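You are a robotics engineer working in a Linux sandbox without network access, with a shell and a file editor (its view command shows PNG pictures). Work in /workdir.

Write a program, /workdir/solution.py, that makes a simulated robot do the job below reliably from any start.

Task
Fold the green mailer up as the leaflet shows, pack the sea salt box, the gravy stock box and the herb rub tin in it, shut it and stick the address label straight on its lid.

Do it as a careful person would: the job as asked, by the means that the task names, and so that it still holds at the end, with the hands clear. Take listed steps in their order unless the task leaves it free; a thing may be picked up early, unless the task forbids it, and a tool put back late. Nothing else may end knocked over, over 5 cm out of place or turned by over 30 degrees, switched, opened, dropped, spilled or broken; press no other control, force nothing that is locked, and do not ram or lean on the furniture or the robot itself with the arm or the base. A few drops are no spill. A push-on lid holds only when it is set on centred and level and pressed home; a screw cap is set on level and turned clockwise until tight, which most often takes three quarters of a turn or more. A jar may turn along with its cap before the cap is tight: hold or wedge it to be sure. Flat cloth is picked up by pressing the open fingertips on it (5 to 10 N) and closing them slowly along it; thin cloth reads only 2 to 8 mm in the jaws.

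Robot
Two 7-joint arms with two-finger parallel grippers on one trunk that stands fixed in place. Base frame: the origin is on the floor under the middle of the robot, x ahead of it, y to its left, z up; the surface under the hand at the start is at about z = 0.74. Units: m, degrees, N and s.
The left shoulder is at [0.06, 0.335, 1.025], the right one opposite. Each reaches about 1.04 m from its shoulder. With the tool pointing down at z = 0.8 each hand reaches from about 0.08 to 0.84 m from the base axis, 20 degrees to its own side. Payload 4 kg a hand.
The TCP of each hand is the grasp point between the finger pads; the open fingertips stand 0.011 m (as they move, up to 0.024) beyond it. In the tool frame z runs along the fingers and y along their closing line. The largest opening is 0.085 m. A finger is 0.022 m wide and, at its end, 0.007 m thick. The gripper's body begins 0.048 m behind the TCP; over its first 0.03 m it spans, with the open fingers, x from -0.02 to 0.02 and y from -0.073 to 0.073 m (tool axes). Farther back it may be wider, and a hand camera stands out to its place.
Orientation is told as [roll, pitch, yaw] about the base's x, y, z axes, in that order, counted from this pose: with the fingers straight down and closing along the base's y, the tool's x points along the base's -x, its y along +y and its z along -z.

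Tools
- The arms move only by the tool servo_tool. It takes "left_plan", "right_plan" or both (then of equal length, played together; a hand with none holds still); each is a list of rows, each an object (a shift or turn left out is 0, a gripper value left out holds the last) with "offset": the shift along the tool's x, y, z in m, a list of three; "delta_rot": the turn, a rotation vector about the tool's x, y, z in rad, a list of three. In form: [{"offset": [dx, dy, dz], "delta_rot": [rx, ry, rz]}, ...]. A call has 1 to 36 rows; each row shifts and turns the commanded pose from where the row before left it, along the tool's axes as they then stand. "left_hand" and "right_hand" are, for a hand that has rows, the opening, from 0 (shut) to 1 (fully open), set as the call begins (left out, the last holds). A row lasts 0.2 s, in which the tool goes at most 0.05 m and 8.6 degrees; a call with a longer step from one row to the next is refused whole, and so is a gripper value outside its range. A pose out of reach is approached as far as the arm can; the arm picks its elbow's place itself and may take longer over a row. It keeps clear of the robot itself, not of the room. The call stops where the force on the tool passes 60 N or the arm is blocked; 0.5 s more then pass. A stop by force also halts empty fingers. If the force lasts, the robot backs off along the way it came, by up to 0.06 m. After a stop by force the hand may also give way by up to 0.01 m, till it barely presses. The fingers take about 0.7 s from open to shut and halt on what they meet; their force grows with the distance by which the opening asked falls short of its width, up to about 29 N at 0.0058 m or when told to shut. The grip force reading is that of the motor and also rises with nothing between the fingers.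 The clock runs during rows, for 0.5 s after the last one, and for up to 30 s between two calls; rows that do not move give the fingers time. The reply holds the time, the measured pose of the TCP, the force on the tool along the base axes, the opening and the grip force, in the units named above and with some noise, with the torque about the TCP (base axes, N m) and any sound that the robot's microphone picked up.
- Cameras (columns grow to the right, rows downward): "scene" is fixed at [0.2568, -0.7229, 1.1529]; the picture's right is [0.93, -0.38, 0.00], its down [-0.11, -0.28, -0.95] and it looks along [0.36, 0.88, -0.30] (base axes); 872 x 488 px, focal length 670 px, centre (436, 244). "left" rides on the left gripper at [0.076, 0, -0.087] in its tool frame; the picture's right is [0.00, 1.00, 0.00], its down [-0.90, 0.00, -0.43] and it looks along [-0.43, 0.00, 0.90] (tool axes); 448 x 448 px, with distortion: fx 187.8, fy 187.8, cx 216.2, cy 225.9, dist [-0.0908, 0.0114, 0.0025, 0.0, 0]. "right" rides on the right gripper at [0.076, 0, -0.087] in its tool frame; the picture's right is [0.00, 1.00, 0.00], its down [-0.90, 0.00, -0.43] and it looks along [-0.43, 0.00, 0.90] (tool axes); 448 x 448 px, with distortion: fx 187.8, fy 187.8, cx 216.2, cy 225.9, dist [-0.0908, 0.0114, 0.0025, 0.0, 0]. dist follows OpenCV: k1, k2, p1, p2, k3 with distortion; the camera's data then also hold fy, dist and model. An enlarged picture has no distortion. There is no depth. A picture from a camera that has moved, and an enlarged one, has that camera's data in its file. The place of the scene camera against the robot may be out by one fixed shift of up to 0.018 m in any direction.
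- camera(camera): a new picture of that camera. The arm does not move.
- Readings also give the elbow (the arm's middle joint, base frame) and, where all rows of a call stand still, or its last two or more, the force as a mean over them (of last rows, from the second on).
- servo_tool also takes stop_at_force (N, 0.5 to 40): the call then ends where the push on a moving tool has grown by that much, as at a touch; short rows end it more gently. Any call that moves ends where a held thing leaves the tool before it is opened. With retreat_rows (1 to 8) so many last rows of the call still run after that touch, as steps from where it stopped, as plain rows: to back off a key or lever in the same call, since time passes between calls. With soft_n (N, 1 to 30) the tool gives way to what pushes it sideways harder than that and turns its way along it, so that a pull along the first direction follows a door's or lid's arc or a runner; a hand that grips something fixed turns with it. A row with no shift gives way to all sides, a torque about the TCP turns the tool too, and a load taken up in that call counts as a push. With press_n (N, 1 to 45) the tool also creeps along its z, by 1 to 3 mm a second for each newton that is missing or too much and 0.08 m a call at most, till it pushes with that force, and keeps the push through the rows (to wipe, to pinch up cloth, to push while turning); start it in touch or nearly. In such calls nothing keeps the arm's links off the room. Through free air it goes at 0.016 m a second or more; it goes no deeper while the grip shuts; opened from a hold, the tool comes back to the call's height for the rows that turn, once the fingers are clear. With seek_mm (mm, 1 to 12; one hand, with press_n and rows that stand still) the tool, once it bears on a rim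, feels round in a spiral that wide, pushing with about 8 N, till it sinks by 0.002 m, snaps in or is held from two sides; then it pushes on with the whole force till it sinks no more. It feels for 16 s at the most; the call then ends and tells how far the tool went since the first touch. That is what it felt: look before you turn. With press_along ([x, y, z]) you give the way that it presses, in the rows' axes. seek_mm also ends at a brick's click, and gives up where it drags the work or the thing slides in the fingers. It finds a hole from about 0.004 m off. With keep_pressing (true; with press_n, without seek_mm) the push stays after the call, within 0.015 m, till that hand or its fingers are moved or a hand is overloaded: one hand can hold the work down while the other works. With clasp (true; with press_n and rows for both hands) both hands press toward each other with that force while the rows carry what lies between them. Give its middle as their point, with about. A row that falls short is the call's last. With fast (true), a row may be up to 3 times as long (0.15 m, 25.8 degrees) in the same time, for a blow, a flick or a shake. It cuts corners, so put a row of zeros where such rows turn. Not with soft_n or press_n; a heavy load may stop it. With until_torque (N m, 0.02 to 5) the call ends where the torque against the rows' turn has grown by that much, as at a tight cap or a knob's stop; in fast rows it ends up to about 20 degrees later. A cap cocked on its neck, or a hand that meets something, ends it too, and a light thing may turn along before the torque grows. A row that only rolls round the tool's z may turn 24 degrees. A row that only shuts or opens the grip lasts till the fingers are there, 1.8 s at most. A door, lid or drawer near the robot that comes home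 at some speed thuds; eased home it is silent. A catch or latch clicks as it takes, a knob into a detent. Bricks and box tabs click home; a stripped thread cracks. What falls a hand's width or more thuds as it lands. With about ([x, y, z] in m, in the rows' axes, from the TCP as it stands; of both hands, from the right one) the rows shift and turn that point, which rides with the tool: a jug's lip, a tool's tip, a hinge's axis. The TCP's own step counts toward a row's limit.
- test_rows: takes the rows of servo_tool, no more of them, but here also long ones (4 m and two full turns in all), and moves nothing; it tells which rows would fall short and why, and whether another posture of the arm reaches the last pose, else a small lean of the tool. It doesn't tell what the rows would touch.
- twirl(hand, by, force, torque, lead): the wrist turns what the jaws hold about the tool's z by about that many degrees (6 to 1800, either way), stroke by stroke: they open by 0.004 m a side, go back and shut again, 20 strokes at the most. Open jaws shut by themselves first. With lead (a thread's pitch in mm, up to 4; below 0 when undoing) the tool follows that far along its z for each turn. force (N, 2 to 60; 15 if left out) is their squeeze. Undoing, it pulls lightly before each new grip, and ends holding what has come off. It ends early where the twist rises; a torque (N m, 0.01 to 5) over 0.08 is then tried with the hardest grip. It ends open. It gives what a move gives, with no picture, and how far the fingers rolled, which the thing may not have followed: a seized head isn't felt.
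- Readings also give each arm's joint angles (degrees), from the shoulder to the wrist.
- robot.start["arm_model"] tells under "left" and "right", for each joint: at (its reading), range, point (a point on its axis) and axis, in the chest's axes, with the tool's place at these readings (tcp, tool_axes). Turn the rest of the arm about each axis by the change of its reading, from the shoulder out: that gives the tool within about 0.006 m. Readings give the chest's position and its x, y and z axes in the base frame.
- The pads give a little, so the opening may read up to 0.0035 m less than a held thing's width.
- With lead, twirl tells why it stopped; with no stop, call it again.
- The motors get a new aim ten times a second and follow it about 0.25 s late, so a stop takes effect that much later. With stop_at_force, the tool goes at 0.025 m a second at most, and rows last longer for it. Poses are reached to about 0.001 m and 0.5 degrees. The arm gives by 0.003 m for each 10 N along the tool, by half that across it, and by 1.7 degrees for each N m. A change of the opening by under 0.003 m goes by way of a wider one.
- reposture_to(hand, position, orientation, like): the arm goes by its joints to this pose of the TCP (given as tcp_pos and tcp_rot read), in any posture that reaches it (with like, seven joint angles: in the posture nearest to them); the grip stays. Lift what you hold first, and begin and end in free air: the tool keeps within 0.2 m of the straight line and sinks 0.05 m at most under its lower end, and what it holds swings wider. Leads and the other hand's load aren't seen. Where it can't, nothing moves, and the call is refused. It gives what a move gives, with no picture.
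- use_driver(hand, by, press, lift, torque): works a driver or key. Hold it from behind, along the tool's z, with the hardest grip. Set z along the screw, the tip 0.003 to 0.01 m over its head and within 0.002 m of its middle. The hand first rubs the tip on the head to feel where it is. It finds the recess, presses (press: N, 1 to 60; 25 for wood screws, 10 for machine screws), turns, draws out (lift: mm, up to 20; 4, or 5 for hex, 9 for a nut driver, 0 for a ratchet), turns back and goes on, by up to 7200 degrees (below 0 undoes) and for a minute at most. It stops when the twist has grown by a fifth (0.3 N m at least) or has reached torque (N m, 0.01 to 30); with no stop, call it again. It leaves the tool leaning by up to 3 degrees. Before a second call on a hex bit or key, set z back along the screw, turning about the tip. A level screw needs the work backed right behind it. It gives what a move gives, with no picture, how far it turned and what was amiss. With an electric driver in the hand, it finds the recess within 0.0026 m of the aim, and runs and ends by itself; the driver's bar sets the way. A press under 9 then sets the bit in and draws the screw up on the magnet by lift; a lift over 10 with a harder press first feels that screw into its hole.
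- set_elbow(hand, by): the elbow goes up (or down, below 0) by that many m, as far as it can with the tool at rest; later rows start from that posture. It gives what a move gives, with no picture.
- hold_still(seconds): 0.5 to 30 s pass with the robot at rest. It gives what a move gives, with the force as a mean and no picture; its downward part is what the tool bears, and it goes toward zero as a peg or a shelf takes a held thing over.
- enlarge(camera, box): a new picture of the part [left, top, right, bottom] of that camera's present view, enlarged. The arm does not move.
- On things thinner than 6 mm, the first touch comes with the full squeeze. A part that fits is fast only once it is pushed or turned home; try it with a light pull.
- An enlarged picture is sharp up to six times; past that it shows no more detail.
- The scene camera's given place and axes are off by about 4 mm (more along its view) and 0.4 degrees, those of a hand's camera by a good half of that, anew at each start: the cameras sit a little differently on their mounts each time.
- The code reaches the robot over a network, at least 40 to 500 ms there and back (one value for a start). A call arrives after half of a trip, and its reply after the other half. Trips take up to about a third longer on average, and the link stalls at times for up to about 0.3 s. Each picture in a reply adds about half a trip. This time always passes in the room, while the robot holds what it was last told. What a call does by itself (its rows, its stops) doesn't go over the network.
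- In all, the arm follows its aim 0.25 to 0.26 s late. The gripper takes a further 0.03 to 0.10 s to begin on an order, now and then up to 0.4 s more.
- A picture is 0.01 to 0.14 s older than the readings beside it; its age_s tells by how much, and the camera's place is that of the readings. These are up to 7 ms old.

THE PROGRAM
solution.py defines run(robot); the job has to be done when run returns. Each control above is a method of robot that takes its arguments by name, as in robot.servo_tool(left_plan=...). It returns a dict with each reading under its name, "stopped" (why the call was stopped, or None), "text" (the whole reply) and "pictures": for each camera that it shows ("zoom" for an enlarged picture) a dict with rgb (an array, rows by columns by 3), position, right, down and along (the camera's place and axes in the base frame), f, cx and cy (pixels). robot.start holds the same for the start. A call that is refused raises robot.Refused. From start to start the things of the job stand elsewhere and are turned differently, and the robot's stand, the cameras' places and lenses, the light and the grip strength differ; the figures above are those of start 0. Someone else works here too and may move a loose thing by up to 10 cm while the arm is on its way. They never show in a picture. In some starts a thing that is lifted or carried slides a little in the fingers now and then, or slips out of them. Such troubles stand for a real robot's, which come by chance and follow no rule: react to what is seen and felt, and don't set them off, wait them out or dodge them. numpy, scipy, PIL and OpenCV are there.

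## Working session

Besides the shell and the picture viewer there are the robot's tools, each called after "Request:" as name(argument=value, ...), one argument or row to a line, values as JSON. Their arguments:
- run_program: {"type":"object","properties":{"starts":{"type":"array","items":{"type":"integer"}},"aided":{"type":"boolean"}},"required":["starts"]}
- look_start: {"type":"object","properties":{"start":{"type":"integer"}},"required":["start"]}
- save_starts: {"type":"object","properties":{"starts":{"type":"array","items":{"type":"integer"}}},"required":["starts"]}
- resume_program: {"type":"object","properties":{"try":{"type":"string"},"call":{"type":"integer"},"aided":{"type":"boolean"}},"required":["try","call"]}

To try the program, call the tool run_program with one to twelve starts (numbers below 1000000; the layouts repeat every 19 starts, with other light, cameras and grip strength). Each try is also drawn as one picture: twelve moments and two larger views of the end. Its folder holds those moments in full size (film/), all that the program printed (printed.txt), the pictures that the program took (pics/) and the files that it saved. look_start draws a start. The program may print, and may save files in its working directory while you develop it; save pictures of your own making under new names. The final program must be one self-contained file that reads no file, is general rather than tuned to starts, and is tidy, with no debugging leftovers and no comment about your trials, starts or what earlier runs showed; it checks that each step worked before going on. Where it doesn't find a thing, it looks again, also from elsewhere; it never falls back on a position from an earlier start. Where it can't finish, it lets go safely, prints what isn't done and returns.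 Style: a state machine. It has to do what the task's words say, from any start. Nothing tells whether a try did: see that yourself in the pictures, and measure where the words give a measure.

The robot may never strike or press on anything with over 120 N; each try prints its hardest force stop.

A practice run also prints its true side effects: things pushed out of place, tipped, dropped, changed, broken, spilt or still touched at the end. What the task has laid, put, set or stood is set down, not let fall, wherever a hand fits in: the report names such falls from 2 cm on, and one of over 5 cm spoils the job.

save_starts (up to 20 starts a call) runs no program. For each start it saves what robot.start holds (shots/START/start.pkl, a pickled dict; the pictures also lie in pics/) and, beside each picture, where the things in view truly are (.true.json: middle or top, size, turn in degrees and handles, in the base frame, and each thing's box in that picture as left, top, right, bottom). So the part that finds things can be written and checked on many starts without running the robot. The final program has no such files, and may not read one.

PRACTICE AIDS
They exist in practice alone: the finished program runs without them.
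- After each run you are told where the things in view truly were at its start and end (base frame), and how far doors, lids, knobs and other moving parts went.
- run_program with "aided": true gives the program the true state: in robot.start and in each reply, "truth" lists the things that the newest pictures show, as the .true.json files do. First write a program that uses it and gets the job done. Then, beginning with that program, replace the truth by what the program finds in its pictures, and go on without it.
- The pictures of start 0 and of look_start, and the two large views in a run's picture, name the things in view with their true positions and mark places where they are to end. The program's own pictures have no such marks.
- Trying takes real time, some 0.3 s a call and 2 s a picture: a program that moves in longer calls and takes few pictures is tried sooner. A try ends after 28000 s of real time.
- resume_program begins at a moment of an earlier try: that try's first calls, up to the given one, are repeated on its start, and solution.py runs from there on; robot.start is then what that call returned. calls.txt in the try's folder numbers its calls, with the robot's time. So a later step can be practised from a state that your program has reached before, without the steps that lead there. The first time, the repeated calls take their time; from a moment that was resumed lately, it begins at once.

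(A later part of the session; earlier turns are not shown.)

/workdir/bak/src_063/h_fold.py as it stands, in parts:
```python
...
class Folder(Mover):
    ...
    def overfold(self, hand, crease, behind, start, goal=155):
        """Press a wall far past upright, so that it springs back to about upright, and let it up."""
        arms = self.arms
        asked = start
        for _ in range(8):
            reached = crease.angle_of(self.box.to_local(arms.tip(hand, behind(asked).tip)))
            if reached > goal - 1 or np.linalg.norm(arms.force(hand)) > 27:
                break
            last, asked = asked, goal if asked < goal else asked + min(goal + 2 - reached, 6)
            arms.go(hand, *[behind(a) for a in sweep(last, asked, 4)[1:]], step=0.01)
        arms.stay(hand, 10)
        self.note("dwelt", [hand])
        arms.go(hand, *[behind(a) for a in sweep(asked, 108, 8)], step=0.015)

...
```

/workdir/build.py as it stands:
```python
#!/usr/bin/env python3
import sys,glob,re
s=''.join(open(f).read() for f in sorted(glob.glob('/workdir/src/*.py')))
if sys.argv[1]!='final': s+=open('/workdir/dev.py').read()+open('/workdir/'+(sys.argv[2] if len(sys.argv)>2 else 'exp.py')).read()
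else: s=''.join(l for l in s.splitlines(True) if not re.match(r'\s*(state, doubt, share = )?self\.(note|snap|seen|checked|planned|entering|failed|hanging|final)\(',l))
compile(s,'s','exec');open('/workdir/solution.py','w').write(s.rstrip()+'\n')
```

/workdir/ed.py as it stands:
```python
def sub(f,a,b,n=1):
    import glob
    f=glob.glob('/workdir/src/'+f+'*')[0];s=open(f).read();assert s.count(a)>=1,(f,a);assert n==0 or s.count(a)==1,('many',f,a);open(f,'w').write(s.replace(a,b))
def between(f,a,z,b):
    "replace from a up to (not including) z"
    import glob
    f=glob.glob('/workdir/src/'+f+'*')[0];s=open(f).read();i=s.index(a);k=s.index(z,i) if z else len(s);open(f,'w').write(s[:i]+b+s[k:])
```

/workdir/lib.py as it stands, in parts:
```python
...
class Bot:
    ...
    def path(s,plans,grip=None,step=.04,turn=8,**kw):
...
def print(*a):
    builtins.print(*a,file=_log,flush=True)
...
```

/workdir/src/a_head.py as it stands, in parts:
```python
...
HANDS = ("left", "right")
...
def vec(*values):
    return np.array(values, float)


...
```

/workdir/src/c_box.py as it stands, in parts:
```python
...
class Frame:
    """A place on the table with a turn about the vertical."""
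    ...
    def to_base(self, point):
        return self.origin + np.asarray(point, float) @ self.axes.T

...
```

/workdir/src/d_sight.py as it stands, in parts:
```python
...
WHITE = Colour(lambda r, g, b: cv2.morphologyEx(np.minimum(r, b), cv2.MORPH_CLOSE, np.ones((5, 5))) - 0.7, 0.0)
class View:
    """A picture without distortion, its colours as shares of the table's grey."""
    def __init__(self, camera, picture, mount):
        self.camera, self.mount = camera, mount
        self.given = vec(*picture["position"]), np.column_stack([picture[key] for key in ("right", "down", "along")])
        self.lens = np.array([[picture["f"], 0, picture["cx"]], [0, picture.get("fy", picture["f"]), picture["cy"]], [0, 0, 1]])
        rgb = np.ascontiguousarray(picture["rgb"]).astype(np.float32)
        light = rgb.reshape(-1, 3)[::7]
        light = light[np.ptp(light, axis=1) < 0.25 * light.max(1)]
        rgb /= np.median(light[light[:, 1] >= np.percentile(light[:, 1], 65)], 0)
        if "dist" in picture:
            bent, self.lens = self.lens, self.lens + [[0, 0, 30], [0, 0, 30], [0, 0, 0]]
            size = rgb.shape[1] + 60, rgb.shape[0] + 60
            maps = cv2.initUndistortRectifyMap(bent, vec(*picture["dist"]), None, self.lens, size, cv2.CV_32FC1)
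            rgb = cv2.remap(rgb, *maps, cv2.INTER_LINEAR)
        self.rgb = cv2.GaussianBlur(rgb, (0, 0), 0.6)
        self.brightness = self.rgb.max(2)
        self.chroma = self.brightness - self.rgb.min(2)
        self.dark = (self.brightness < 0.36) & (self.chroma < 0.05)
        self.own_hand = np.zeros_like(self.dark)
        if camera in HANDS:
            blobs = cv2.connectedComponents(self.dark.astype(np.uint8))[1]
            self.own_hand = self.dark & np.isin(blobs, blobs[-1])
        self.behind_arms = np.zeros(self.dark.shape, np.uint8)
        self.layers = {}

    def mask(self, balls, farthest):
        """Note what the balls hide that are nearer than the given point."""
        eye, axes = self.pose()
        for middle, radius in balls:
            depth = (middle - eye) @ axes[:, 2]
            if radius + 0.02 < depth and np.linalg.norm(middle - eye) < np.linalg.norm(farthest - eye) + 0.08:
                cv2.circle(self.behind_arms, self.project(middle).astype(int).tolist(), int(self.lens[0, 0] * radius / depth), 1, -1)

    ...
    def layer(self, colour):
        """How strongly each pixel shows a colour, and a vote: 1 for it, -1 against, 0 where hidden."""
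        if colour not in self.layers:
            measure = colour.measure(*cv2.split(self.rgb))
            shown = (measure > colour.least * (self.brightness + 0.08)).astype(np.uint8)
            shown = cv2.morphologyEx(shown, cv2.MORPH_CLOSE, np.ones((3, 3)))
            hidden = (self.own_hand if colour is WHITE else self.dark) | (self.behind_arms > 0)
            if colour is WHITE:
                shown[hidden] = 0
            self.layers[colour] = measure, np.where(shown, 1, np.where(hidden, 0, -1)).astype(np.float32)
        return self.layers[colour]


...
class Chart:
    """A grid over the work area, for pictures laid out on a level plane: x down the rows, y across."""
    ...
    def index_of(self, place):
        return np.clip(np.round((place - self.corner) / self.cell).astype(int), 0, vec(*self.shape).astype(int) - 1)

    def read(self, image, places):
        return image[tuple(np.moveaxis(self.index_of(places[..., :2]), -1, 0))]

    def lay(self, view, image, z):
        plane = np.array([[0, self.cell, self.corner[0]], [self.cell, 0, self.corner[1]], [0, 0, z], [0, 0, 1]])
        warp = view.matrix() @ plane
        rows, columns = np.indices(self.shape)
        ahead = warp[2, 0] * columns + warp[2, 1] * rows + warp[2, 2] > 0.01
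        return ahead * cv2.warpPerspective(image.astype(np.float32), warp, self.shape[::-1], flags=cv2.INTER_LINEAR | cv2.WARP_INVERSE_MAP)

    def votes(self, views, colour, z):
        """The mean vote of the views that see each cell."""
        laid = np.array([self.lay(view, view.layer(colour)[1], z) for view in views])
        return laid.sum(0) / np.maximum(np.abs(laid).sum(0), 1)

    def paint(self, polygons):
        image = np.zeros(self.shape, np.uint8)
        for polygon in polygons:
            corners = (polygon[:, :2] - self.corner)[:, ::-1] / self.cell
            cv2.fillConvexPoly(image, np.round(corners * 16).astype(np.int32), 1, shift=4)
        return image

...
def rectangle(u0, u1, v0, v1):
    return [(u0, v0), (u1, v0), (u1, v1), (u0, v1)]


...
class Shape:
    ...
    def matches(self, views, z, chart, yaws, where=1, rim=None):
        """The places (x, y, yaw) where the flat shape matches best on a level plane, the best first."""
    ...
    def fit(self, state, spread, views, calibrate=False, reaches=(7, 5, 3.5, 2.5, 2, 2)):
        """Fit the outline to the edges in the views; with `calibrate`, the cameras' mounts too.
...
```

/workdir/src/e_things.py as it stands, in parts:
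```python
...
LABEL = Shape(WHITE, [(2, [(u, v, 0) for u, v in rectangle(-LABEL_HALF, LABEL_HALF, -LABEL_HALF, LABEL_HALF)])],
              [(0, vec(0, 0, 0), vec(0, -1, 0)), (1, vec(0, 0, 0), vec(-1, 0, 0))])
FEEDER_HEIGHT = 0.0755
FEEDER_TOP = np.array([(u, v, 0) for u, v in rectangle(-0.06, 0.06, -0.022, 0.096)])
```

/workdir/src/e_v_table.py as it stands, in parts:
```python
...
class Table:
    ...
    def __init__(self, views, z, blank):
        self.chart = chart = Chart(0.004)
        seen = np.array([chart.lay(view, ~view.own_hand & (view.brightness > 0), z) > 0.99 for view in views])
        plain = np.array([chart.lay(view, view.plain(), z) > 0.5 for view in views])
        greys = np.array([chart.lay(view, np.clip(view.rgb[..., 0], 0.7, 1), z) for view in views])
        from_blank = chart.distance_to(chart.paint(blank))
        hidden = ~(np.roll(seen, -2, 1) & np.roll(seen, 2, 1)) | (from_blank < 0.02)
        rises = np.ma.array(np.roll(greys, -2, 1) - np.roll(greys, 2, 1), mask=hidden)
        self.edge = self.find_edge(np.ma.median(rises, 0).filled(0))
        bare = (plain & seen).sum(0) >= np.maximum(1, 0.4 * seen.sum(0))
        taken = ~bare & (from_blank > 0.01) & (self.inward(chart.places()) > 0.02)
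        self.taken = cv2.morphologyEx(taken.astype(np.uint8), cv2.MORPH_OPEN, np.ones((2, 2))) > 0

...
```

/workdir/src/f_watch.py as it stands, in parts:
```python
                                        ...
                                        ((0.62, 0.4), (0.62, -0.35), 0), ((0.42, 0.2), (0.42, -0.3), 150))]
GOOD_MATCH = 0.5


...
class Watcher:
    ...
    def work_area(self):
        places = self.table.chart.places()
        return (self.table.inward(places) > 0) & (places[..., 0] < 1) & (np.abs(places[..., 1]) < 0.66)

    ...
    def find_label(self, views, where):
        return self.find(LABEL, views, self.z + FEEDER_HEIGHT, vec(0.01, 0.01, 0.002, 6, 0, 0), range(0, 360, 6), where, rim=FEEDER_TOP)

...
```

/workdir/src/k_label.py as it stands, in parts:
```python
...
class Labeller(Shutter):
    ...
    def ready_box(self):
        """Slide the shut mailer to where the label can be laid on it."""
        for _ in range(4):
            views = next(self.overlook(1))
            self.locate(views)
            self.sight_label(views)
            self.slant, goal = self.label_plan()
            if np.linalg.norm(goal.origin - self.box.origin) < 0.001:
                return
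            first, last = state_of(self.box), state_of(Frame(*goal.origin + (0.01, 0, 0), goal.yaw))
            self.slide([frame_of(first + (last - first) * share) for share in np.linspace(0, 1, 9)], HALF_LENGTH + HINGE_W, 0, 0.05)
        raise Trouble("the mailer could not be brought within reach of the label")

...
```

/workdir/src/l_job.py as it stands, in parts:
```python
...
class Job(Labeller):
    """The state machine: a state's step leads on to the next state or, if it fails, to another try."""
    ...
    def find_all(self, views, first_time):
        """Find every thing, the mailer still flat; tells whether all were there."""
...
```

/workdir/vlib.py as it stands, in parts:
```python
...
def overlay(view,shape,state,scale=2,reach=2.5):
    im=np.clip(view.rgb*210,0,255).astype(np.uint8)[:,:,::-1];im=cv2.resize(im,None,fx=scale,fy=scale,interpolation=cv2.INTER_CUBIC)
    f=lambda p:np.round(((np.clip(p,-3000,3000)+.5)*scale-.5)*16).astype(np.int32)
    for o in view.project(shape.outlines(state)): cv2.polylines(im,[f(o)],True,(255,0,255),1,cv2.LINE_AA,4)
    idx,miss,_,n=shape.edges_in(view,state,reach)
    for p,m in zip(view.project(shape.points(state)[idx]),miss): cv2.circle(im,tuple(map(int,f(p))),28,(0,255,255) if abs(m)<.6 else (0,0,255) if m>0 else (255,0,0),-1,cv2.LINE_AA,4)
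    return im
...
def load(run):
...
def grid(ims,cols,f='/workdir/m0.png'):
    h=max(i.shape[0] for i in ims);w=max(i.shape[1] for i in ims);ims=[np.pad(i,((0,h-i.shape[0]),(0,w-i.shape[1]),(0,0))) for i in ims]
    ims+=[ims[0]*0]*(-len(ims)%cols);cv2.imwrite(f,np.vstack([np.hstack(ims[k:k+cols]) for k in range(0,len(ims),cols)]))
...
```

```bash
cd /workdir && cat > /tmp/t11.py <<'E'
exec(open('/workdir/vlib.py').read())
class R:
    Refused=KeyError
    def __init__(s): s.start=pickle.load(open('/workdir/shots/0/start.pkl','rb'))
D=load('065_start0')[:12];j=Job(R())
for N in (8,10,12):
    views=[View(c,p,j.mounts[c]) for k,(n,c,p,_,_) in enumerate(D[:N]) if not(k<3 and c=='scene')]
    print(N,j.find_all(views,True),j.label,j.places)
    over=[v for v in views if v.camera in HANDS]
    for x,y,yaw in LABEL.matches(over,j.z+FEEDER_HEIGHT,j.table.chart,range(0,360,6),j.work_area(),FEEDER_TOP):
        st,d,sh=LABEL.fit(vec(x,y,j.z+FEEDER_HEIGHT,yaw,0,0),vec(.01,.01,.002,6,0,0),views,reaches=(6,4,3,2.5,2,2));print('  ',x,y,yaw,st,d,sh)
grid([cv2.resize(overlay(v,LABEL,vec(.693,-.25,.8155,-96,0,0),1),(400,400)) for v in views if v.camera=='right'][:4],4)
E
python3 /tmp/t11.py
```

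```text
8 False None {'sea salt box': <__main__.Frame object at 0x7f77e6baf100>, 'herb rub tin': <__main__.Frame object at 0x7f77cd090e90>, 'gravy stock box': <__main__.Frame object at 0x7f77e6c86210>}
   0.9359999999999999 -0.328 270.0 [  0.9385  -0.3263   0.8184 269.7983   0.       0.    ] [0.0013 0.0012 0.0009 1.0408 0.     0.    ] 0.32926829268292684
   0.45999999999999996 -0.5760000000000001 90.0 [ 0.4625 -0.5895  0.8165 89.5472  0.      0.    ] [0.001  0.0045 0.0019 0.9561 0.     0.    ] 0.24468085106382978
   0.45999999999999996 -0.536 90.0 [ 0.4623 -0.5476  0.816  90.6004  0.      0.    ] [0.001  0.0043 0.0019 0.9833 0.     0.    ] 0.16129032258064516
   0.45199999999999996 -0.49600000000000005 90.0 [ 0.4525 -0.4948  0.8149 94.1792  0.      0.    ] [0.0013 0.0038 0.0019 1.9328 0.     0.    ] 0.06220095693779904
10 True <__main__.Frame object at 0x7f77e6c265d0> {'sea salt box': <__main__.Frame object at 0x7f77e6dff680>, 'herb rub tin': <__main__.Frame object at 0x7f77e6b78150>, 'gravy stock box': <__main__.Frame object at 0x7f77e6c07d50>}
   0.9359999999999999 -0.328 270.0 [  0.9403  -0.3291   0.817  269.8546   0.       0.    ] [0.0014 0.0013 0.0009 1.0142 0.     0.    ] 0.33540372670807456
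   0.692 -0.252 264.0 [  0.6936  -0.251    0.8158 264.2771   0.       0.    ] [0.0001 0.0001 0.0002 0.1881 0.     0.    ] 0.9289617486338798
   0.544 -0.5840000000000001 216.0 [  0.5459  -0.5866   0.8156 218.146    0.       0.    ] [0.0084 0.0066 0.002  5.3404 0.     0.    ] 0.01744186046511628
   0.836 -0.272 84.0 [ 0.8336 -0.2697  0.8139 84.3493  0.      0.    ] [0.0004 0.0021 0.0004 0.4242 0.     0.    ] 0.20522388059701493
12 False None {'sea salt box': <__main__.Frame object at 0x7f77e6b949f0>, 'herb rub tin': <__main__.Frame object at 0x7f77cd83b150>, 'gravy stock box': <__main__.Frame object at 0x7f77cd16fa00>}
   0.908 0.512 276.0 [  0.9077   0.5108   0.816  270.3233   0.       0.    ] [0.0022 0.0012 0.0011 0.7987 0.     0.    ] 0.16560509554140126
   0.9359999999999999 -0.328 270.0 [  0.9388  -0.3263   0.8179 269.8839   0.       0.    ] [0.0014 0.0012 0.0009 1.0322 0.     0.    ] 0.2608695652173913
   0.836 -0.268 84.0 [ 0.8336 -0.2685  0.8138 84.3321  0.      0.    ] [0.0003 0.0018 0.0004 0.4203 0.     0.    ] 0.18238993710691823
   0.904 0.552 276.0 [  0.8905   0.5563   0.8191 270.7936   0.       0.    ] [0.0011 0.0007 0.0006 1.0906 0.     0.    ] 0.22846441947565543
```

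View /workdir/m0.png

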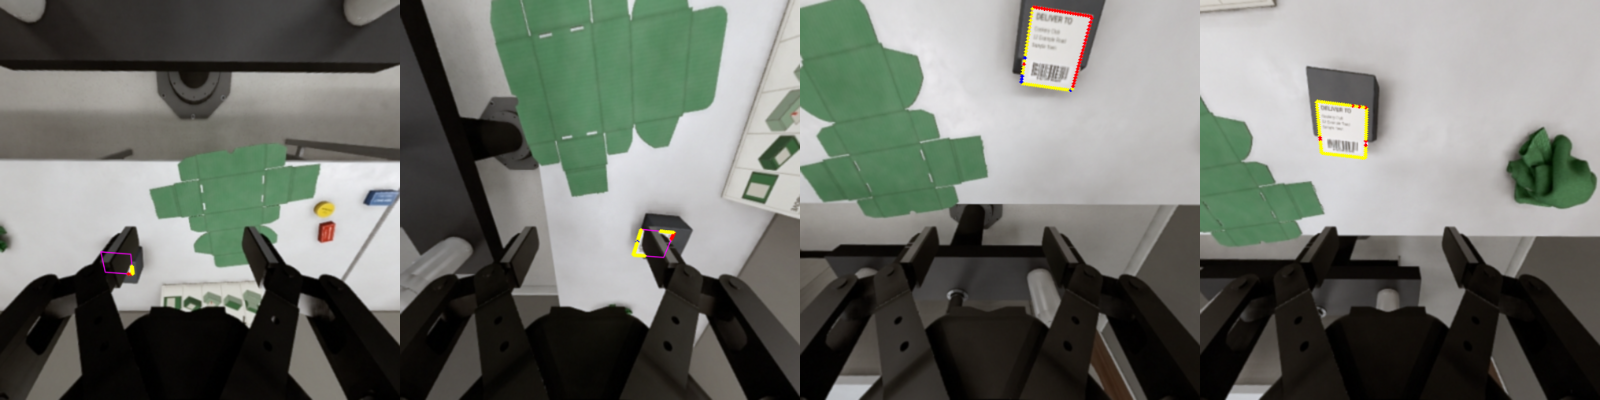

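```bash
cd /workdir && cat >> /tmp/t11.py <<'E'
ch=j.table.chart;ims=[]
c=ch.index_of(vec(.693,-.25))
for v in over:
    im=ch.lay(v,v.layer(WHITE)[1],j.z+FEEDER_HEIGHT)[c[0]-35:c[0]+35,c[1]-35:c[1]+35];ims.append(im)
ims.append(ch.votes(over,WHITE,j.z+FEEDER_HEIGHT)[c[0]-35:c[0]+35,c[1]-35:c[1]+35])
grid([cv2.cvtColor(cv2.resize(((i+1)*127).astype(np.uint8),(140,140)),cv2.COLOR_GRAY2BGR) for i in ims],11)
print([v.camera for v in over])
E
python3 /tmp/t11.py | tail -1
```

```text
['left', 'right', 'left', 'right', 'left', 'right', 'left', 'right', 'left', 'right']
```

View /workdir/m0.png

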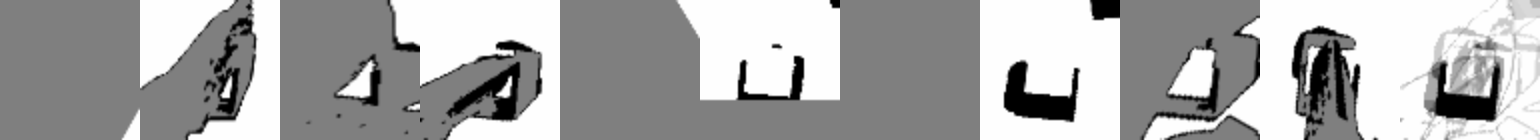

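```bash
cd /workdir && python3 - <<'E'
from ed import *
between('d_','        self.dark = (self.brightness < 0.36)','    def mask','''        self.behind_arms = np.zeros(self.brightness.shape, np.uint8)
        self.layers = {}

    def dark(self, limit=0.36):
        return (self.brightness < limit) & (self.chroma < 0.05)

    def own_hand(self, limit=0.36):
        """The dark pixels that join up with the bottom of a hand camera's picture."""
        dark = self.dark(limit) & (self.camera in HANDS)
        blobs = cv2.connectedComponents(dark.astype(np.uint8))[1]
        return dark & np.isin(blobs, blobs[-1])

''')
sub('d_','(self.own_hand if colour is WHITE else self.dark)','(self.own_hand(0.72) if colour is WHITE else self.dark())')
sub('e_v','~view.own_hand &','~view.own_hand() &')
E
grep -n 'own_hand\|\.dark' src/*.py | cut -c1-150; python3 /tmp/t11.py | grep -v '^   ' | cut -c1-60;  python3 /tmp/t10.py | cut -c1-70
```

```text
src/d_sight.py:41:    def own_hand(self, limit=0.36):
src/d_sight.py:43:        dark = self.dark(limit) & (self.camera in HANDS)
src/d_sight.py:80:            hidden = (self.own_hand(0.72) if colour is WHITE else self.dark()) | (self.behind_arms > 0)
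src/e_v_table.py:10:        seen = np.array([chart.lay(view, ~view.own_hand() & (view.brightness > 0), z) > 0.99 for view in views])
8 False None {'sea salt box': <__main__.Frame object at 0x7f
10 True <__main__.Frame object at 0x7f8b304265d0> {'sea salt
12 False None {'sea salt box': <__main__.Frame object at 0x7
['left', 'right', 'left', 'right', 'left', 'right', 'left', 
064_start1 True [-0.005  0.422] [-0.   0.5  1.2] 0.2
064_start13 True [-0.005  0.274] [ 0.4 -2.   0.9] -0.0
064_start17 True [-0.005  0.326] [-0.6 -0.8  0.9] 0.0
064_start18 True [-0.005  0.274] [ 0.4 -1.2  0.6] -0.4
064_start5 True [-0.01   0.328] [-0.6  0.4  1.2] 0.4
064_start9 True [0.    0.322] [ 1.8 -0.1  1.7] 0.7
065_start0 False [-0.005  0.374] None None
065_start10 True [0.005 0.274] [-0.3 -0.8  0.9] 0.1
065_start11 True [-0.005  0.322] [0.7 0.1 0.8] -0.2
065_start17 True [0.    0.326] [-0.6 -0.5  0.8] 0.1
065_start18 True [-0.005  0.274] [ 0.4 -1.2  0.6] -0.4
065_start2 True [0.005 0.274] [ 0.8 -1.   1.1] -0.3
065_start3 True [-0.01   0.328] [-0.  -0.7  1.2] -0.4
065_start4 True [-0.01   0.328] [ 1.3 -0.5  0.5] -0.5
065_start6 True [-0.005  0.374] [-0.1 -2.1  0.9] -0.1
065_start7 True [0.    0.322] [-0.1  0.5  1. ] -0.2
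065_start8 True [-0.005  0.374] [ 0.7 -0.   0.9] 0.4
065_start9 True [0.    0.322] [ 1.8 -0.1  1.8] 0.7
```

```bash
cd /workdir && python3 - <<'E'
from ed import *
sub('e_things','''FEEDER_TOP = np.array([(u, v, 0) for u, v in rectangle(-0.06, 0.06, -0.022, 0.096)])
''','''FEEDER_TOP = np.array([(u, v, 0) for u, v in rectangle(-0.06, 0.06, -0.022, 0.096)])
DARK_RIM = np.minimum(FEEDER_TOP, 0.06)
''')
sub('f_','rim=FEEDER_TOP','rim=DARK_RIM')
sub('d_','''        for _ in range(4):
            index = np.unravel''','''        for _ in range(8):
            index = np.unravel''')
E
sed -i 's/j.work_area(),FEEDER_TOP/j.work_area(),DARK_RIM/' /tmp/t11.py; python3 /tmp/t11.py | cut -c1-130 | head -14;  python3 /tmp/t10.py | cut -c1-70 | awk '{printf "%s ",$2}'
```

```text
8 True <__main__.Frame object at 0x7fde1d6febe0> {'sea salt box': <__main__.Frame object at 0x7fde1d15f490>, 'herb rub tin': <__ma
   0.692 -0.248 264.0 [  0.6937  -0.2513   0.8158 264.2929   0.       0.    ] [0.0002 0.0002 0.0002 0.2212 0.     0.    ] 0.966019
   0.40800000000000003 -0.08400000000000007 0.0 [ 0.4105 -0.08    0.8126  0.5405  0.      0.    ] [0.0004 0.0007 0.0015 0.7493 0. 
   0.944 -0.336 276.0 [  0.9436  -0.3332   0.8149 270.482    0.       0.    ] [0.0015 0.0013 0.001  1.0472 0.     0.    ] 0.346666
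   0.996 0.21999999999999997 348.0 [  0.9998   0.2183   0.8146 345.2932   0.       0.    ] [0.0014 0.0007 0.0009 0.9509 0.     0. 
   0.952 0.07599999999999996 90.0 [ 0.9582  0.076   0.8136 86.309   0.      0.    ] [0.0011 0.0007 0.0006 1.0616 0.     0.    ] 0.
   0.396 -0.124 90.0 [ 0.4096 -0.1117  0.8164 90.2689  0.      0.    ] [0.0005 0.0008 0.0017 0.7781 0.     0.    ] 0.0777202072538
   0.40800000000000003 -0.43200000000000005 90.0 [ 0.4093 -0.4317  0.8155 89.4796  0.      0.    ] [0.0008 0.0032 0.0019 1.6156 0.
   0.40800000000000003 -0.30400000000000005 90.0 [ 0.4093 -0.2902  0.8165 88.9405  0.      0.    ] [0.0004 0.0012 0.0009 0.805  0.
10 True <__main__.Frame object at 0x7fde04f8b020> {'sea salt box': <__main__.Frame object at 0x7fde1d507d50>, 'herb rub tin': <__m
   0.696 -0.252 264.0 [  0.6935  -0.251    0.8158 264.2978   0.       0.    ] [0.0001 0.0002 0.0002 0.1939 0.     0.    ] 0.959595
   0.944 -0.336 276.0 [  0.9435  -0.3338   0.8148 270.3116   0.       0.    ] [0.0014 0.0013 0.0009 1.0234 0.     0.    ] 0.342281
   0.996 0.21999999999999997 348.0 [  0.9999   0.218    0.8147 345.3253   0.       0.    ] [0.0015 0.0007 0.0009 0.9623 0.     0. 
   0.40800000000000003 -0.08400000000000007 0.0 [ 0.4104 -0.08    0.8128  0.5154  0.      0.    ] [0.0004 0.0007 0.0015 0.7457 0. 
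True True True True True True True True True True True True True True True True True True 
```

```bash
cd /workdir && cat > /tmp/t12.py <<'E'
exec(open('/workdir/vlib.py').read())
ch=Chart(.004)
def scores(views,l,rim):
    votes=ch.votes([v for v in views if v.camera in HANDS],WHITE,.8155);o=[]
    for k in range(4):
        F=Frame(*l['centre'],l['yaw']+90*k);ins=ch.paint([F.to_base(LABEL.corners[0])]);ar=ch.paint([F.to_base(rim)])*(1-ins)
        o.append(((votes*ins).sum()/ins.sum()-(votes*ar).sum()/ar.sum())/2)
    return f"{o[0]:.2f}/{max(o[1:]):.2f}"
for run in sorted(glob.glob('/workdir/runs/06[45]_start*')):
    run=os.path.basename(run);D=load(run);T={}
    for d in D[:12]: T.update(d[4])
    l=T['address label'];V=lambda ds:[View(c,p,np.zeros(6)) for n,c,p,_,_ in ds if c in HANDS]
    sets=[V(D[:8]),V([d for d in D if d[3].startswith('bring')][:3]),V([d for d in D if d[3].startswith('peel')][:3])]
    print(run,*[scores(v,l,DARK_RIM)+' '+scores(v,l,FEEDER_TOP)+' |' for v in sets if v])
E
python3 /tmp/t12.py
```

```text
064_start1 0.64/0.48 0.78/0.46 | 0.70/0.47 0.77/0.44 | 0.66/0.40 0.71/0.30 |
064_start13 0.70/0.45 0.75/0.31 | 0.77/0.47 0.86/0.29 | 0.72/0.48 0.82/0.36 |
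064_start17 0.45/0.39 0.54/0.49 |
064_start18 0.73/0.69 0.81/0.75 | 0.81/0.58 0.83/0.60 | 0.72/0.53 0.78/0.46 |
064_start5 0.62/0.46 0.74/0.36 | 0.61/0.42 0.73/0.26 | 0.68/0.49 0.73/0.34 |
064_start9 0.70/0.67 0.78/0.68 | 0.76/0.53 0.82/0.46 | 0.71/0.55 0.79/0.49 |
065_start0 0.64/0.45 0.42/0.20 | 0.75/0.58 0.59/0.36 | 0.72/0.53 0.77/0.45 |
065_start10 0.70/0.54 0.80/0.51 | 0.77/0.50 0.84/0.39 | 0.72/0.50 0.79/0.36 |
065_start11 0.84/0.73 0.83/0.43 | 0.90/0.81 0.87/0.51 | 0.68/0.61 0.69/0.49 |
065_start17 0.45/0.39 0.54/0.50 | 0.43/0.36 0.58/0.47 | 0.68/0.48 0.71/0.36 |
065_start18 0.73/0.69 0.81/0.75 | 0.81/0.57 0.83/0.59 | 0.73/0.52 0.78/0.46 |
065_start2 0.72/0.48 0.81/0.33 | 0.76/0.49 0.85/0.33 | 0.69/0.46 0.78/0.38 |
065_start3 0.68/0.51 0.74/0.54 |
065_start4 0.73/0.55 0.68/0.42 | 0.72/0.53 0.65/0.44 | 0.65/0.49 0.64/0.43 |
065_start6 0.73/0.60 0.81/0.64 |
065_start7 0.73/0.51 0.84/0.44 |
065_start8 0.64/0.59 0.70/0.50 | 0.37/0.39 0.30/0.21 | 0.71/0.46 0.83/0.32 |
065_start9 0.70/0.67 0.77/0.68 | 0.75/0.52 0.81/0.46 | 0.71/0.54 0.78/0.49 |
```

```bash
cd /workdir && python3 - <<'E'
from ed import *
sub('f_','range(0, 360, 6), where, rim=DARK_RIM)','FACING_THE_ROBOT, where, rim=DARK_RIM)')
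sub('f_','GOOD_MATCH = 0.5\n','FACING_THE_ROBOT = range(-138, -41, 6)\nGOOD_MATCH = 0.5\n')
E
python3 /tmp/t10.py | cut -c1-70 | awk '{printf "%s %s ",$2,$NF}'; ./build.py dev && python3 dry.py 11 | cut -c1-100; cp -r src bak/src_067
```

```text
True 0.2 True -0.0 True 0.0 True -0.4 True 0.4 True 0.7 True 0.3 True 0.1 True -0.2 True 0.1 True -0.4 True -0.3 True -0.4 True -0.5 True -0.1 True -0.2 True 0.5 True 0.7 The mailer is folded, packed, shut and labelled.
== find the things #0 t0 real0 == slide the blank to the table's edge #18 t17 real2   plan z0.7400 a
```

Request:
run_program(
  starts=[22,25,26,29,31,33,34,35,36,27,19,20],
  aided=true,
)

```text
start 22: the program ran to its end; ended at 833 s after 462 calls; force stops 0; side effects: none; picture: runs/067_start22/film.png
truly, at the start (base frame, m): green mailer middle [0.528, 0.034, 0.741], turned -89.0 degrees; sea salt box middle [0.39, 0.292, 0.749], turned -86.0 degrees; green mailer inside top [0.532, 0.034, 0.743], turned -89.0 degrees; gravy stock box middle [0.488, 0.373, 0.748], turned 174.0 degrees; herb rub tin middle [0.386, 0.44, 0.749], turned -158.0 degrees; address label middle [0.587, -0.286, 0.815], turned -96.0 degrees; green mailer left inner wall middle [0.526, 0.248, 0.741], turned to 0.0 degrees (shut 90.0, open 0.0); green mailer right front ear middle [0.435, -0.089, 0.741], turned to -0.0 degrees (shut 90.0, open 0.0); green mailer right outer wall middle [0.529, -0.101, 0.741], turned to -0.0 degrees (shut 90.0, open 0.0); green mailer right wall top middle [0.529, -0.141, 0.741], turned to 0.0 degrees (shut 90.0, open 0.0); green mailer left wall top middle [0.526, 0.208, 0.741], turned to 0.0 degrees (shut 90.0, open 0.0); green mailer right inner wall middle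 [0.53, -0.181, 0.741], turned to 0.0 degrees (shut 90.0, open 0.0); green mailer front wall middle [0.432, 0.033, 0.741], turned to -0.0 degrees (shut 90.0, open 0.0); green mailer left outer wall middle [0.526, 0.169, 0.741], turned to -0.0 degrees (shut 90.0, open 0.0); green mailer right back ear middle [0.623, -0.087, 0.741], turned to 0.0 degrees (shut 90.0, open 0.0); green mailer left front ear middle [0.432, 0.154, 0.741], turned to -0.0 degrees (shut 90.0, open 0.0)
truly, at the end (base frame, m): green mailer middle [0.439, 0.092, 0.741], turned -89.0 degrees; address label middle [0.439, 0.061, 0.814], turned -88.0 degrees; green mailer left wall top middle [0.437, 0.187, 0.815], turned to 81.1 degrees (shut 90.0, open 0.0); green mailer right wall top middle [0.441, -0.004, 0.815], turned to 83.3 degrees (shut 90.0, open 0.0); green mailer left lid wing middle [0.438, 0.179, 0.785], turned to 89.4 degrees (shut 90.0, open 0.0); green mailer left outer wall middle [0.437, 0.19, 0.778], turned to 89.7 degrees (shut 90.0, open 0.0); green mailer left inner wall middle [0.437, 0.183, 0.78], turned to 98.2 degrees (shut 90.0, open 0.0); green mailer lid middle [0.439, 0.092, 0.812], turned to 91.3 degrees (shut 90.0, open 0.0); green mailer right lid wing middle [0.443, 0.004, 0.785], turned to 89.6 degrees (shut 90.0, open 0.0); green mailer right outer wall middle [0.441, -0.007, 0.778], turned to 89.7 degrees (shut 90.0, open 0.0); green mailer right inner wall middle [0.441, 0.0, 0.779], turned to 96.1 degrees (shut 90.0, open 0.0); green mailer back wall middle [0.497, 0.093, 0.778], turned to 91.0 degrees (shut 90.0, open 0.0); label feeder middle [0.624, -0.289, 0.777], turned -96.0 degrees; green mailer front wall middle [0.379, 0.09, 0.778], turned to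 89.2 degrees (shut 90.0, open 0.0)
truly, parts that move: green mailer left inner wall turns from 90 (shut) to 0 (open) degrees: 0 at the start, 0 to 115.5 on the way, 98.2 at the end; green mailer right front ear turns from 90 (shut) to 0 (open) degrees: -0 at the start, -45.4 to 166.5 on the way, 89.5 at the end; green mailer right outer wall turns from 90 (shut) to 0 (open) degrees: -0 at the start, -0 to 90.5 on the way, 89.7 at the end; green mailer right wall top turns from 90 (shut) to 0 (open) degrees: 0 at the start, 0 to 99.5 on the way, 83.3 at the end; green mailer left wall top turns from 90 (shut) to 0 (open) degrees: 0 at the start, -0.5 to 100.1 on the way, 81.1 at the end; green mailer right inner wall turns from 90 (shut) to 0 (open) degrees: 0 at the start, 0 to 106.9 on the way, 96.1 at the end; green mailer front wall turns from 90 (shut) to 0 (open) degrees: -0 at the start, -0 to 154.1 on the way, 89.2 at the end; green mailer left outer wall turns from 90 (shut) to 0 (open) degrees: -0 at the start, -0 to 90.4 on the way, 89.7 at the end
The mailer is folded, packed, shut and labelled.

start 25: the program ran to its end; ended at 797 s after 475 calls; force stops 0; side effects: none; picture: runs/067_start25/film.png
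truly, at the start (base frame, m): green mailer middle [0.518, 0.023, 0.741], turned -107.0 degrees; sea salt box middle [0.465, 0.297, 0.749], turned -60.0 degrees; green mailer inside top [0.522, 0.022, 0.743], turned -107.0 degrees; gravy stock box middle [0.795, 0.326, 0.748], turned 29.0 degrees; herb rub tin middle [0.724, 0.207, 0.749], turned -166.0 degrees; address label middle [0.479, -0.437, 0.815], turned -88.0 degrees; green mailer right wall top middle [0.468, -0.144, 0.741], turned to 0.0 degrees (shut 90.0, open 0.0); green mailer right back ear middle [0.573, -0.12, 0.741], turned to 0.0 degrees (shut 90.0, open 0.0); green mailer right outer wall middle [0.479, -0.106, 0.741], turned to -0.0 degrees (shut 90.0, open 0.0); green mailer right inner wall middle [0.457, -0.182, 0.741], turned to 0.0 degrees (shut 90.0, open 0.0); green mailer right lid wing middle [0.666, -0.141, 0.741], turned to 0.0 degrees (shut 90.0, open 0.0); green mailer left inner wall middle [0.579, 0.228, 0.741], turned to 0.0 degrees (shut 90.0, open 0.0); green mailer right front ear middle [0.393, -0.066, 0.741], turned to -0.0 degrees (shut 90.0, open 0.0); green mailer back wall middle [0.61, -0.004, 0.741], turned to -0.0 degrees (shut 90.0, open 0.0); green mailer left wall top middle [0.568, 0.191, 0.741], turned to 0.0 degrees (shut 90.0, open 0.0); green mailer left front ear middle [0.462, 0.166, 0.741], turned to -0.0 degrees (shut 90.0, open 0.0)
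truly, at the end (base frame, m): green mailer middle [0.487, 0.08, 0.741], turned -90.0 degrees; address label middle [0.488, 0.048, 0.814], turned -90.0 degrees; green mailer left wall top middle [0.487, 0.175, 0.815], turned to 84.6 degrees (shut 90.0, open 0.0); green mailer right wall top middle [0.487, -0.016, 0.815], turned to 84.2 degrees (shut 90.0, open 0.0); green mailer left lid wing middle [0.488, 0.167, 0.785], turned to 89.2 degrees (shut 90.0, open 0.0); green mailer left outer wall middle [0.487, 0.178, 0.778], turned to 89.6 degrees (shut 90.0, open 0.0); green mailer left inner wall middle [0.487, 0.171, 0.779], turned to 94.8 degrees (shut 90.0, open 0.0); green mailer right lid wing middle [0.489, -0.008, 0.785], turned to 89.2 degrees (shut 90.0, open 0.0); green mailer right outer wall middle [0.487, -0.019, 0.778], turned to 89.7 degrees (shut 90.0, open 0.0); green mailer right inner wall middle [0.487, -0.012, 0.779], turned to 95.2 degrees (shut 90.0, open 0.0); green mailer lid middle [0.487, 0.08, 0.812], turned to 91.3 degrees (shut 90.0, open 0.0); green mailer back wall middle [0.545, 0.08, 0.778], turned to 91.0 degrees (shut 90.0, open 0.0); green mailer front wall middle [0.427, 0.079, 0.778], turned to 89.2 degrees (shut 90.0, open 0.0); green mailer tuck flap middle [0.43, 0.079, 0.777], turned to 88.3 degrees (shut 90.0, open 0.0); label feeder middle [0.516, -0.436, 0.777], turned -88.0 degrees
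truly, parts that move: green mailer right wall top turns from 90 (shut) to 0 (open) degrees: 0 at the start, 0 to 99.2 on the way, 84.2 at the end; green mailer right back ear turns from 90 (shut) to 0 (open) degrees: 0 at the start, -73.7 to 170.6 on the way, 90 at the end; green mailer right outer wall turns from 90 (shut) to 0 (open) degrees: -0 at the start, -0 to 90.4 on the way, 89.7 at the end; green mailer right inner wall turns from 90 (shut) to 0 (open) degrees: 0 at the start, 0 to 110.8 on the way, 95.2 at the end; green mailer right lid wing turns from 90 (shut) to 0 (open) degrees: 0 at the start, 0 to 171.1 on the way, 89.2 at the end; green mailer left inner wall turns from 90 (shut) to 0 (open) degrees: 0 at the start, 0 to 103.3 on the way, 94.8 at the end; green mailer right front ear turns from 90 (shut) to 0 (open) degrees: -0 at the start, -39.3 to 163.4 on the way, 89.5 at the end; green mailer back wall turns from 90 (shut) to 0 (open) degrees: -0 at the start, -0 to 161.8 on the way, 91 at the end
The mailer is folded, packed, shut and labelled.

start 26: the program ran to its end; ended at 87 s after 64 calls; force stops 0; side effects: none; picture: runs/067_start26/film.png
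truly, at the start (base frame, m): green mailer middle [0.537, 0.071, 0.741], turned 154.0 degrees; sea salt box middle [0.46, 0.409, 0.749], turned 14.0 degrees; green mailer inside top [0.536, 0.067, 0.743], turned 154.0 degrees; gravy stock box middle [0.752, 0.368, 0.748], turned 18.0 degrees; herb rub tin middle [0.597, 0.28, 0.749], turned -122.0 degrees; address label middle [0.526, -0.335, 0.815], turned -71.0 degrees; green mailer left back ear middle [0.605, -0.067, 0.741], turned to 0.0 degrees (shut 90.0, open 0.0); green mailer left lid wing middle [0.557, -0.149, 0.741], turned to 0.0 degrees (shut 90.0, open 0.0); green mailer back wall middle [0.495, -0.015, 0.741], turned to -0.0 degrees (shut 90.0, open 0.0); green mailer lid middle [0.454, -0.099, 0.741], turned to -0.0 degrees (shut 90.0, open 0.0); green mailer right front ear middle [0.47, 0.209, 0.741], turned to -0.0 degrees (shut 90.0, open 0.0); green mailer left outer wall middle [0.659, 0.012, 0.741], turned to -0.0 degrees (shut 90.0, open 0.0); green mailer tuck flap middle [0.415, -0.181, 0.741], turned to -0.0 degrees (shut 90.0, open 0.0); green mailer left wall top middle [0.695, -0.006, 0.741], turned to 0.0 degrees (shut 90.0, open 0.0); green mailer right lid wing middle [0.352, -0.049, 0.741], turned to 0.0 degrees (shut 90.0, open 0.0); green mailer right back ear middle [0.387, 0.039, 0.741], turned to 0.0 degrees (shut 90.0, open 0.0)
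truly, at the end (base frame, m): green mailer middle [0.506, 0.087, 0.742], turned -172.0 degrees; sea salt box middle [0.46, 0.409, 0.749], turned 14.0 degrees; green mailer inside top [0.506, 0.083, 0.743], turned -172.0 degrees; gravy stock box middle [0.752, 0.368, 0.748], turned 18.0 degrees; herb rub tin middle [0.596, 0.328, 0.749], turned -92.0 degrees; address label middle [0.526, -0.335, 0.815], turned -71.0 degrees; green mailer right back ear middle [0.399, -0.024, 0.742], turned to 1.0 degrees (shut 90.0, open 0.0); green mailer right wall top middle [0.332, 0.062, 0.742], turned to -0.0 degrees (shut 90.0, open 0.0); green mailer right outer wall middle [0.372, 0.067, 0.742], turned to 0.0 degrees (shut 90.0, open 0.0); green mailer right inner wall middle [0.294, 0.056, 0.742], turned to -0.0 degrees (shut 90.0, open 0.0); green mailer right lid wing middle [0.419, -0.117, 0.742], turned to 0.0 degrees (shut 90.0, open 0.0); green mailer back wall middle [0.519, -0.008, 0.742], turned to -0.0 degrees (shut 90.0, open 0.0); green mailer right front ear middle [0.372, 0.163, 0.742], turned to 0.0 degrees (shut 90.0, open 0.0); green mailer lid middle [0.533, -0.101, 0.741], turned to 0.0 degrees (shut 90.0, open 0.0); green mailer left back ear middle [0.639, 0.011, 0.742], turned to 0.5 degrees (shut 90.0, open 0.0); green mailer front wall middle [0.492, 0.181, 0.742], turned to 0.0 degrees (shut 90.0, open 0.0)
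truly, parts that move: green mailer left back ear turns from 90 (shut) to 0 (open) degrees: 0 at the start, 0 to 1.1 on the way, 0.5 at the end; green mailer left lid wing turns from 90 (shut) to 0 (open) degrees: 0 at the start, 0 to 0 on the way, 0 at the end; green mailer back wall turns from 90 (shut) to 0 (open) degrees: -0 at the start, -0 to -0 on the way, -0 at the end; green mailer lid turns from 90 (shut) to 0 (open) degrees: -0 at the start, -0 to -0 on the way, 0 at the end; green mailer right front ear turns from 90 (shut) to 0 (open) degrees: -0 at the start, -0 to -0 on the way, 0 at the end; green mailer left outer wall turns from 90 (shut) to 0 (open) degrees: -0 at the start, -0 to -0 on the way, 0 at the end; green mailer tuck flap turns from 90 (shut) to 0 (open) degrees: -0 at the start, -0 to -0 on the way, 0 at the end; green mailer left wall top turns from 90 (shut) to 0 (open) degrees: 0 at the start, 0 to 0 on the way, 0 at the end
Could not slide the blank to the table's edge: the left hand could not reach its aim.
Could not slide the blank to the table's edge: the left hand could not reach its aim.
Could not slide the blank to the table's edge: the left hand could not reach its aim.
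Not done: slide the blank to the table's edge; crease the back wall; crease the front wall; stand the front wall up; stand the back wall up; fold the right ears in; fold the left ears in; raise the left side; lock the left side; raise the right side; lock the right side; pack the sea salt box; pack the herb rub tin; pack the gravy stock box; fold the lid's flaps; shut the lid; bring the mailer within reach of the label; peel the label; lay the label on the lid; press the label down.

start 29: the program ran to its end; ended at 894 s after 484 calls; force stops 0; side effects: none; picture: runs/067_start29/film.png
truly, at the start (base frame, m): green mailer middle [0.435, 0.092, 0.741], turned -123.0 degrees; sea salt box middle [0.599, 0.389, 0.749], turned 16.0 degrees; green mailer inside top [0.439, 0.09, 0.743], turned -123.0 degrees; gravy stock box middle [0.679, 0.233, 0.748], turned -37.0 degrees; herb rub tin middle [0.44, 0.379, 0.749], turned 61.0 degrees; address label middle [0.499, -0.379, 0.815], turned -67.0 degrees; green mailer right lid wing middle [0.53, -0.107, 0.741], turned to 0.0 degrees (shut 90.0, open 0.0); green mailer left inner wall middle [0.553, 0.271, 0.741], turned to 0.0 degrees (shut 90.0, open 0.0); green mailer left wall top middle [0.532, 0.238, 0.741], turned to 0.0 degrees (shut 90.0, open 0.0); green mailer left front ear middle [0.424, 0.246, 0.741], turned to -0.0 degrees (shut 90.0, open 0.0); green mailer left outer wall middle [0.51, 0.205, 0.741], turned to -0.0 degrees (shut 90.0, open 0.0); green mailer right back ear middle [0.447, -0.061, 0.741], turned to 0.0 degrees (shut 90.0, open 0.0); green mailer lid middle [0.593, -0.012, 0.741], turned to -0.0 degrees (shut 90.0, open 0.0); green mailer tuck flap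 middle [0.669, -0.062, 0.741], turned to -0.0 degrees (shut 90.0, open 0.0); green mailer back wall middle [0.515, 0.04, 0.741], turned to -0.0 degrees (shut 90.0, open 0.0); green mailer left back ear middle [0.581, 0.142, 0.741], turned to 0.0 degrees (shut 90.0, open 0.0)
truly, at the end (base frame, m): green mailer middle [0.519, 0.129, 0.741], turned -90.0 degrees; green mailer inside top [0.523, 0.129, 0.743], turned -90.0 degrees; address label middle [0.52, 0.101, 0.814], turned -92.0 degrees; green mailer left wall top middle [0.518, 0.224, 0.814], turned to 91.0 degrees (shut 90.0, open 0.0); green mailer left lid wing middle [0.52, 0.216, 0.785], turned to 89.3 degrees (shut 90.0, open 0.0); green mailer left outer wall middle [0.518, 0.228, 0.778], turned to 89.6 degrees (shut 90.0, open 0.0); green mailer lid middle [0.519, 0.129, 0.812], turned to 91.5 degrees (shut 90.0, open 0.0); green mailer left inner wall middle [0.518, 0.22, 0.778], turned to 88.4 degrees (shut 90.0, open 0.0); green mailer right wall top middle [0.519, 0.034, 0.815], turned to 86.8 degrees (shut 90.0, open 0.0); green mailer front wall middle [0.459, 0.129, 0.778], turned to 89.3 degrees (shut 90.0, open 0.0); green mailer tuck flap middle [0.462, 0.129, 0.777], turned to 88.1 degrees (shut 90.0, open 0.0); green mailer back wall middle [0.577, 0.129, 0.778], turned to 90.8 degrees (shut 90.0, open 0.0); green mailer right outer wall middle [0.519, 0.031, 0.778], turned to 89.6 degrees (shut 90.0, open 0.0); green mailer right lid wing middle [0.521, 0.042, 0.785], turned to 89.2 degrees (shut 90.0, open 0.0); green mailer right inner wall middle [0.519, 0.038, 0.779], turned to 92.6 degrees (shut 90.0, open 0.0); green mailer right back ear middle [0.551, 0.034, 0.776], turned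 to 89.5 degrees (shut 90.0, open 0.0)
truly, parts that move: green mailer right lid wing turns from 90 (shut) to 0 (open) degrees: 0 at the start, 0 to 170.2 on the way, 89.2 at the end; green mailer left inner wall turns from 90 (shut) to 0 (open) degrees: 0 at the start, 0 to 110.7 on the way, 88.4 at the end; green mailer left wall top turns from 90 (shut) to 0 (open) degrees: 0 at the start, -0.5 to 99.6 on the way, 91 at the end; green mailer left front ear turns from 90 (shut) to 0 (open) degrees: -0 at the start, -48.6 to 165.9 on the way, 89.5 at the end; green mailer left outer wall turns from 90 (shut) to 0 (open) degrees: -0 at the start, -1 to 90.3 on the way, 89.6 at the end; green mailer right back ear turns from 90 (shut) to 0 (open) degrees: 0 at the start, -76 to 171.7 on the way, 89.5 at the end; green mailer lid turns from 90 (shut) to 0 (open) degrees: -0 at the start, -21.2 to 91.5 on the way, 91.5 at the end; green mailer tuck flap turns from 90 (shut) to 0 (open) degrees: -0 at the start, -0 to 117.8 on the way, 88.1 at the end
Could not pack the sea salt box: the sea salt box slipped out of the hand.
The mailer is folded, packed, shut and labelled.

start 31: the program ran to its end; ended at 736 s after 434 calls; force stops 0; side effects: none; picture: runs/067_start31/film.png
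truly, at the start (base frame, m): green mailer middle [0.532, 0.039, 0.741], turned -48.0 degrees; sea salt box middle [0.534, 0.357, 0.749], turned 157.0 degrees; green mailer inside top [0.535, 0.041, 0.743], turned -48.0 degrees; gravy stock box middle [0.669, 0.413, 0.748], turned 62.0 degrees; herb rub tin middle [0.407, 0.476, 0.749], turned -27.0 degrees; address label middle [0.571, -0.269, 0.815], turned -95.0 degrees; green mailer front wall middle [0.462, -0.026, 0.741], turned to 0.0 degrees (shut 90.0, open 0.0); green mailer left front ear middle [0.381, 0.065, 0.741], turned to -0.0 degrees (shut 90.0, open 0.0); green mailer left outer wall middle [0.441, 0.138, 0.741], turned to -0.0 degrees (shut 90.0, open 0.0); green mailer right front ear middle [0.545, -0.114, 0.741], turned to -0.0 degrees (shut 90.0, open 0.0); green mailer left wall top middle [0.414, 0.168, 0.741], turned to 0.0 degrees (shut 90.0, open 0.0); green mailer left inner wall middle [0.388, 0.197, 0.741], turned to 0.0 degrees (shut 90.0, open 0.0); green mailer right outer wall middle [0.623, -0.061, 0.741], turned to -0.0 degrees (shut 90.0, open 0.0); green mailer left back ear middle [0.52, 0.192, 0.741], turned to 0.0 degrees (shut 90.0, open 0.0); green mailer back wall middle [0.603, 0.103, 0.741], turned to -0.0 degrees (shut 90.0, open 0.0); green mailer left lid wing middle [0.595, 0.251, 0.741], turned to 0.0 degrees (shut 90.0, open 0.0)
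truly, at the end (base frame, m): address label middle [0.444, 0.072, 0.814], turned -91.0 degrees; green mailer left wall top middle [0.44, 0.197, 0.815], turned to 81.4 degrees (shut 90.0, open 0.0); green mailer left lid wing middle [0.443, 0.189, 0.785], turned to 90.0 degrees (shut 90.0, open 0.0); green mailer left outer wall middle [0.44, 0.2, 0.778], turned to 89.7 degrees (shut 90.0, open 0.0); green mailer left inner wall middle [0.44, 0.193, 0.78], turned to 98.0 degrees (shut 90.0, open 0.0); green mailer right wall top middle [0.443, 0.007, 0.815], turned to 86.4 degrees (shut 90.0, open 0.0); green mailer lid middle [0.443, 0.102, 0.812], turned to 92.2 degrees (shut 90.0, open 0.0); green mailer right lid wing middle [0.446, 0.015, 0.785], turned to 89.2 degrees (shut 90.0, open 0.0); green mailer right outer wall middle [0.443, 0.003, 0.778], turned to 89.6 degrees (shut 90.0, open 0.0); green mailer back wall middle [0.501, 0.103, 0.778], turned to 90.2 degrees (shut 90.0, open 0.0); label feeder middle [0.608, -0.272, 0.777], turned -95.0 degrees; green mailer right inner wall middle [0.443, 0.01, 0.779], turned to 93.1 degrees (shut 90.0, open 0.0); green mailer front wall middle [0.382, 0.101, 0.778], turned to 89.2 degrees (shut 90.0, open 0.0)
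truly, parts that move: green mailer front wall turns from 90 (shut) to 0 (open) degrees: 0 at the start, 0 to 153 on the way, 89.2 at the end; green mailer left front ear turns from 90 (shut) to 0 (open) degrees: -0 at the start, -41.5 to 172 on the way, 89.5 at the end; green mailer left outer wall turns from 90 (shut) to 0 (open) degrees: -0 at the start, -0.1 to 90.3 on the way, 89.7 at the end; green mailer right front ear turns from 90 (shut) to 0 (open) degrees: -0 at the start, -41.5 to 167.9 on the way, 89.5 at the end; green mailer left wall top turns from 90 (shut) to 0 (open) degrees: 0 at the start, -0.5 to 98 on the way, 81.4 at the end; green mailer left inner wall turns from 90 (shut) to 0 (open) degrees: 0 at the start, 0 to 110.4 on the way, 98 at the end; green mailer right outer wall turns from 90 (shut) to 0 (open) degrees: -0 at the start, -0 to 90.3 on the way, 89.6 at the end; green mailer left back ear turns from 90 (shut) to 0 (open) degrees: 0 at the start, -74.9 to 159 on the way, 89.5 at the end
The mailer is folded, packed, shut and labelled.

start 33: the program ran to its end; ended at 863 s after 481 calls; force stops 0; side effects: none; picture: runs/067_start33/film.png
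truly, at the start (base frame, m): green mailer middle [0.437, 0.085, 0.741], turned -84.0 degrees; sea salt box middle [0.411, 0.441, 0.749], turned 136.0 degrees; green mailer inside top [0.441, 0.085, 0.743], turned -84.0 degrees; gravy stock box middle [0.713, 0.315, 0.748], turned -171.0 degrees; herb rub tin middle [0.633, 0.386, 0.749], turned 92.0 degrees; address label middle [0.58, -0.266, 0.815], turned -85.0 degrees; green mailer right wall top middle [0.456, -0.089, 0.741], turned to 0.0 degrees (shut 90.0, open 0.0); green mailer right outer wall middle [0.452, -0.05, 0.741], turned to -0.0 degrees (shut 90.0, open 0.0); green mailer right inner wall middle [0.461, -0.128, 0.741], turned to 0.0 degrees (shut 90.0, open 0.0); green mailer right front ear middle [0.357, -0.046, 0.741], turned to -0.0 degrees (shut 90.0, open 0.0); green mailer right back ear middle [0.544, -0.026, 0.741], turned to 0.0 degrees (shut 90.0, open 0.0); green mailer left inner wall middle [0.414, 0.297, 0.741], turned to 0.0 degrees (shut 90.0, open 0.0); green mailer front wall middle [0.343, 0.074, 0.741], turned to -0.0 degrees (shut 90.0, open 0.0); green mailer back wall middle [0.532, 0.095, 0.741], turned to -0.0 degrees (shut 90.0, open 0.0); green mailer right lid wing middle [0.638, -0.008, 0.741], turned to 0.0 degrees (shut 90.0, open 0.0); label feeder middle [0.617, -0.263, 0.777], turned -85.0 degrees
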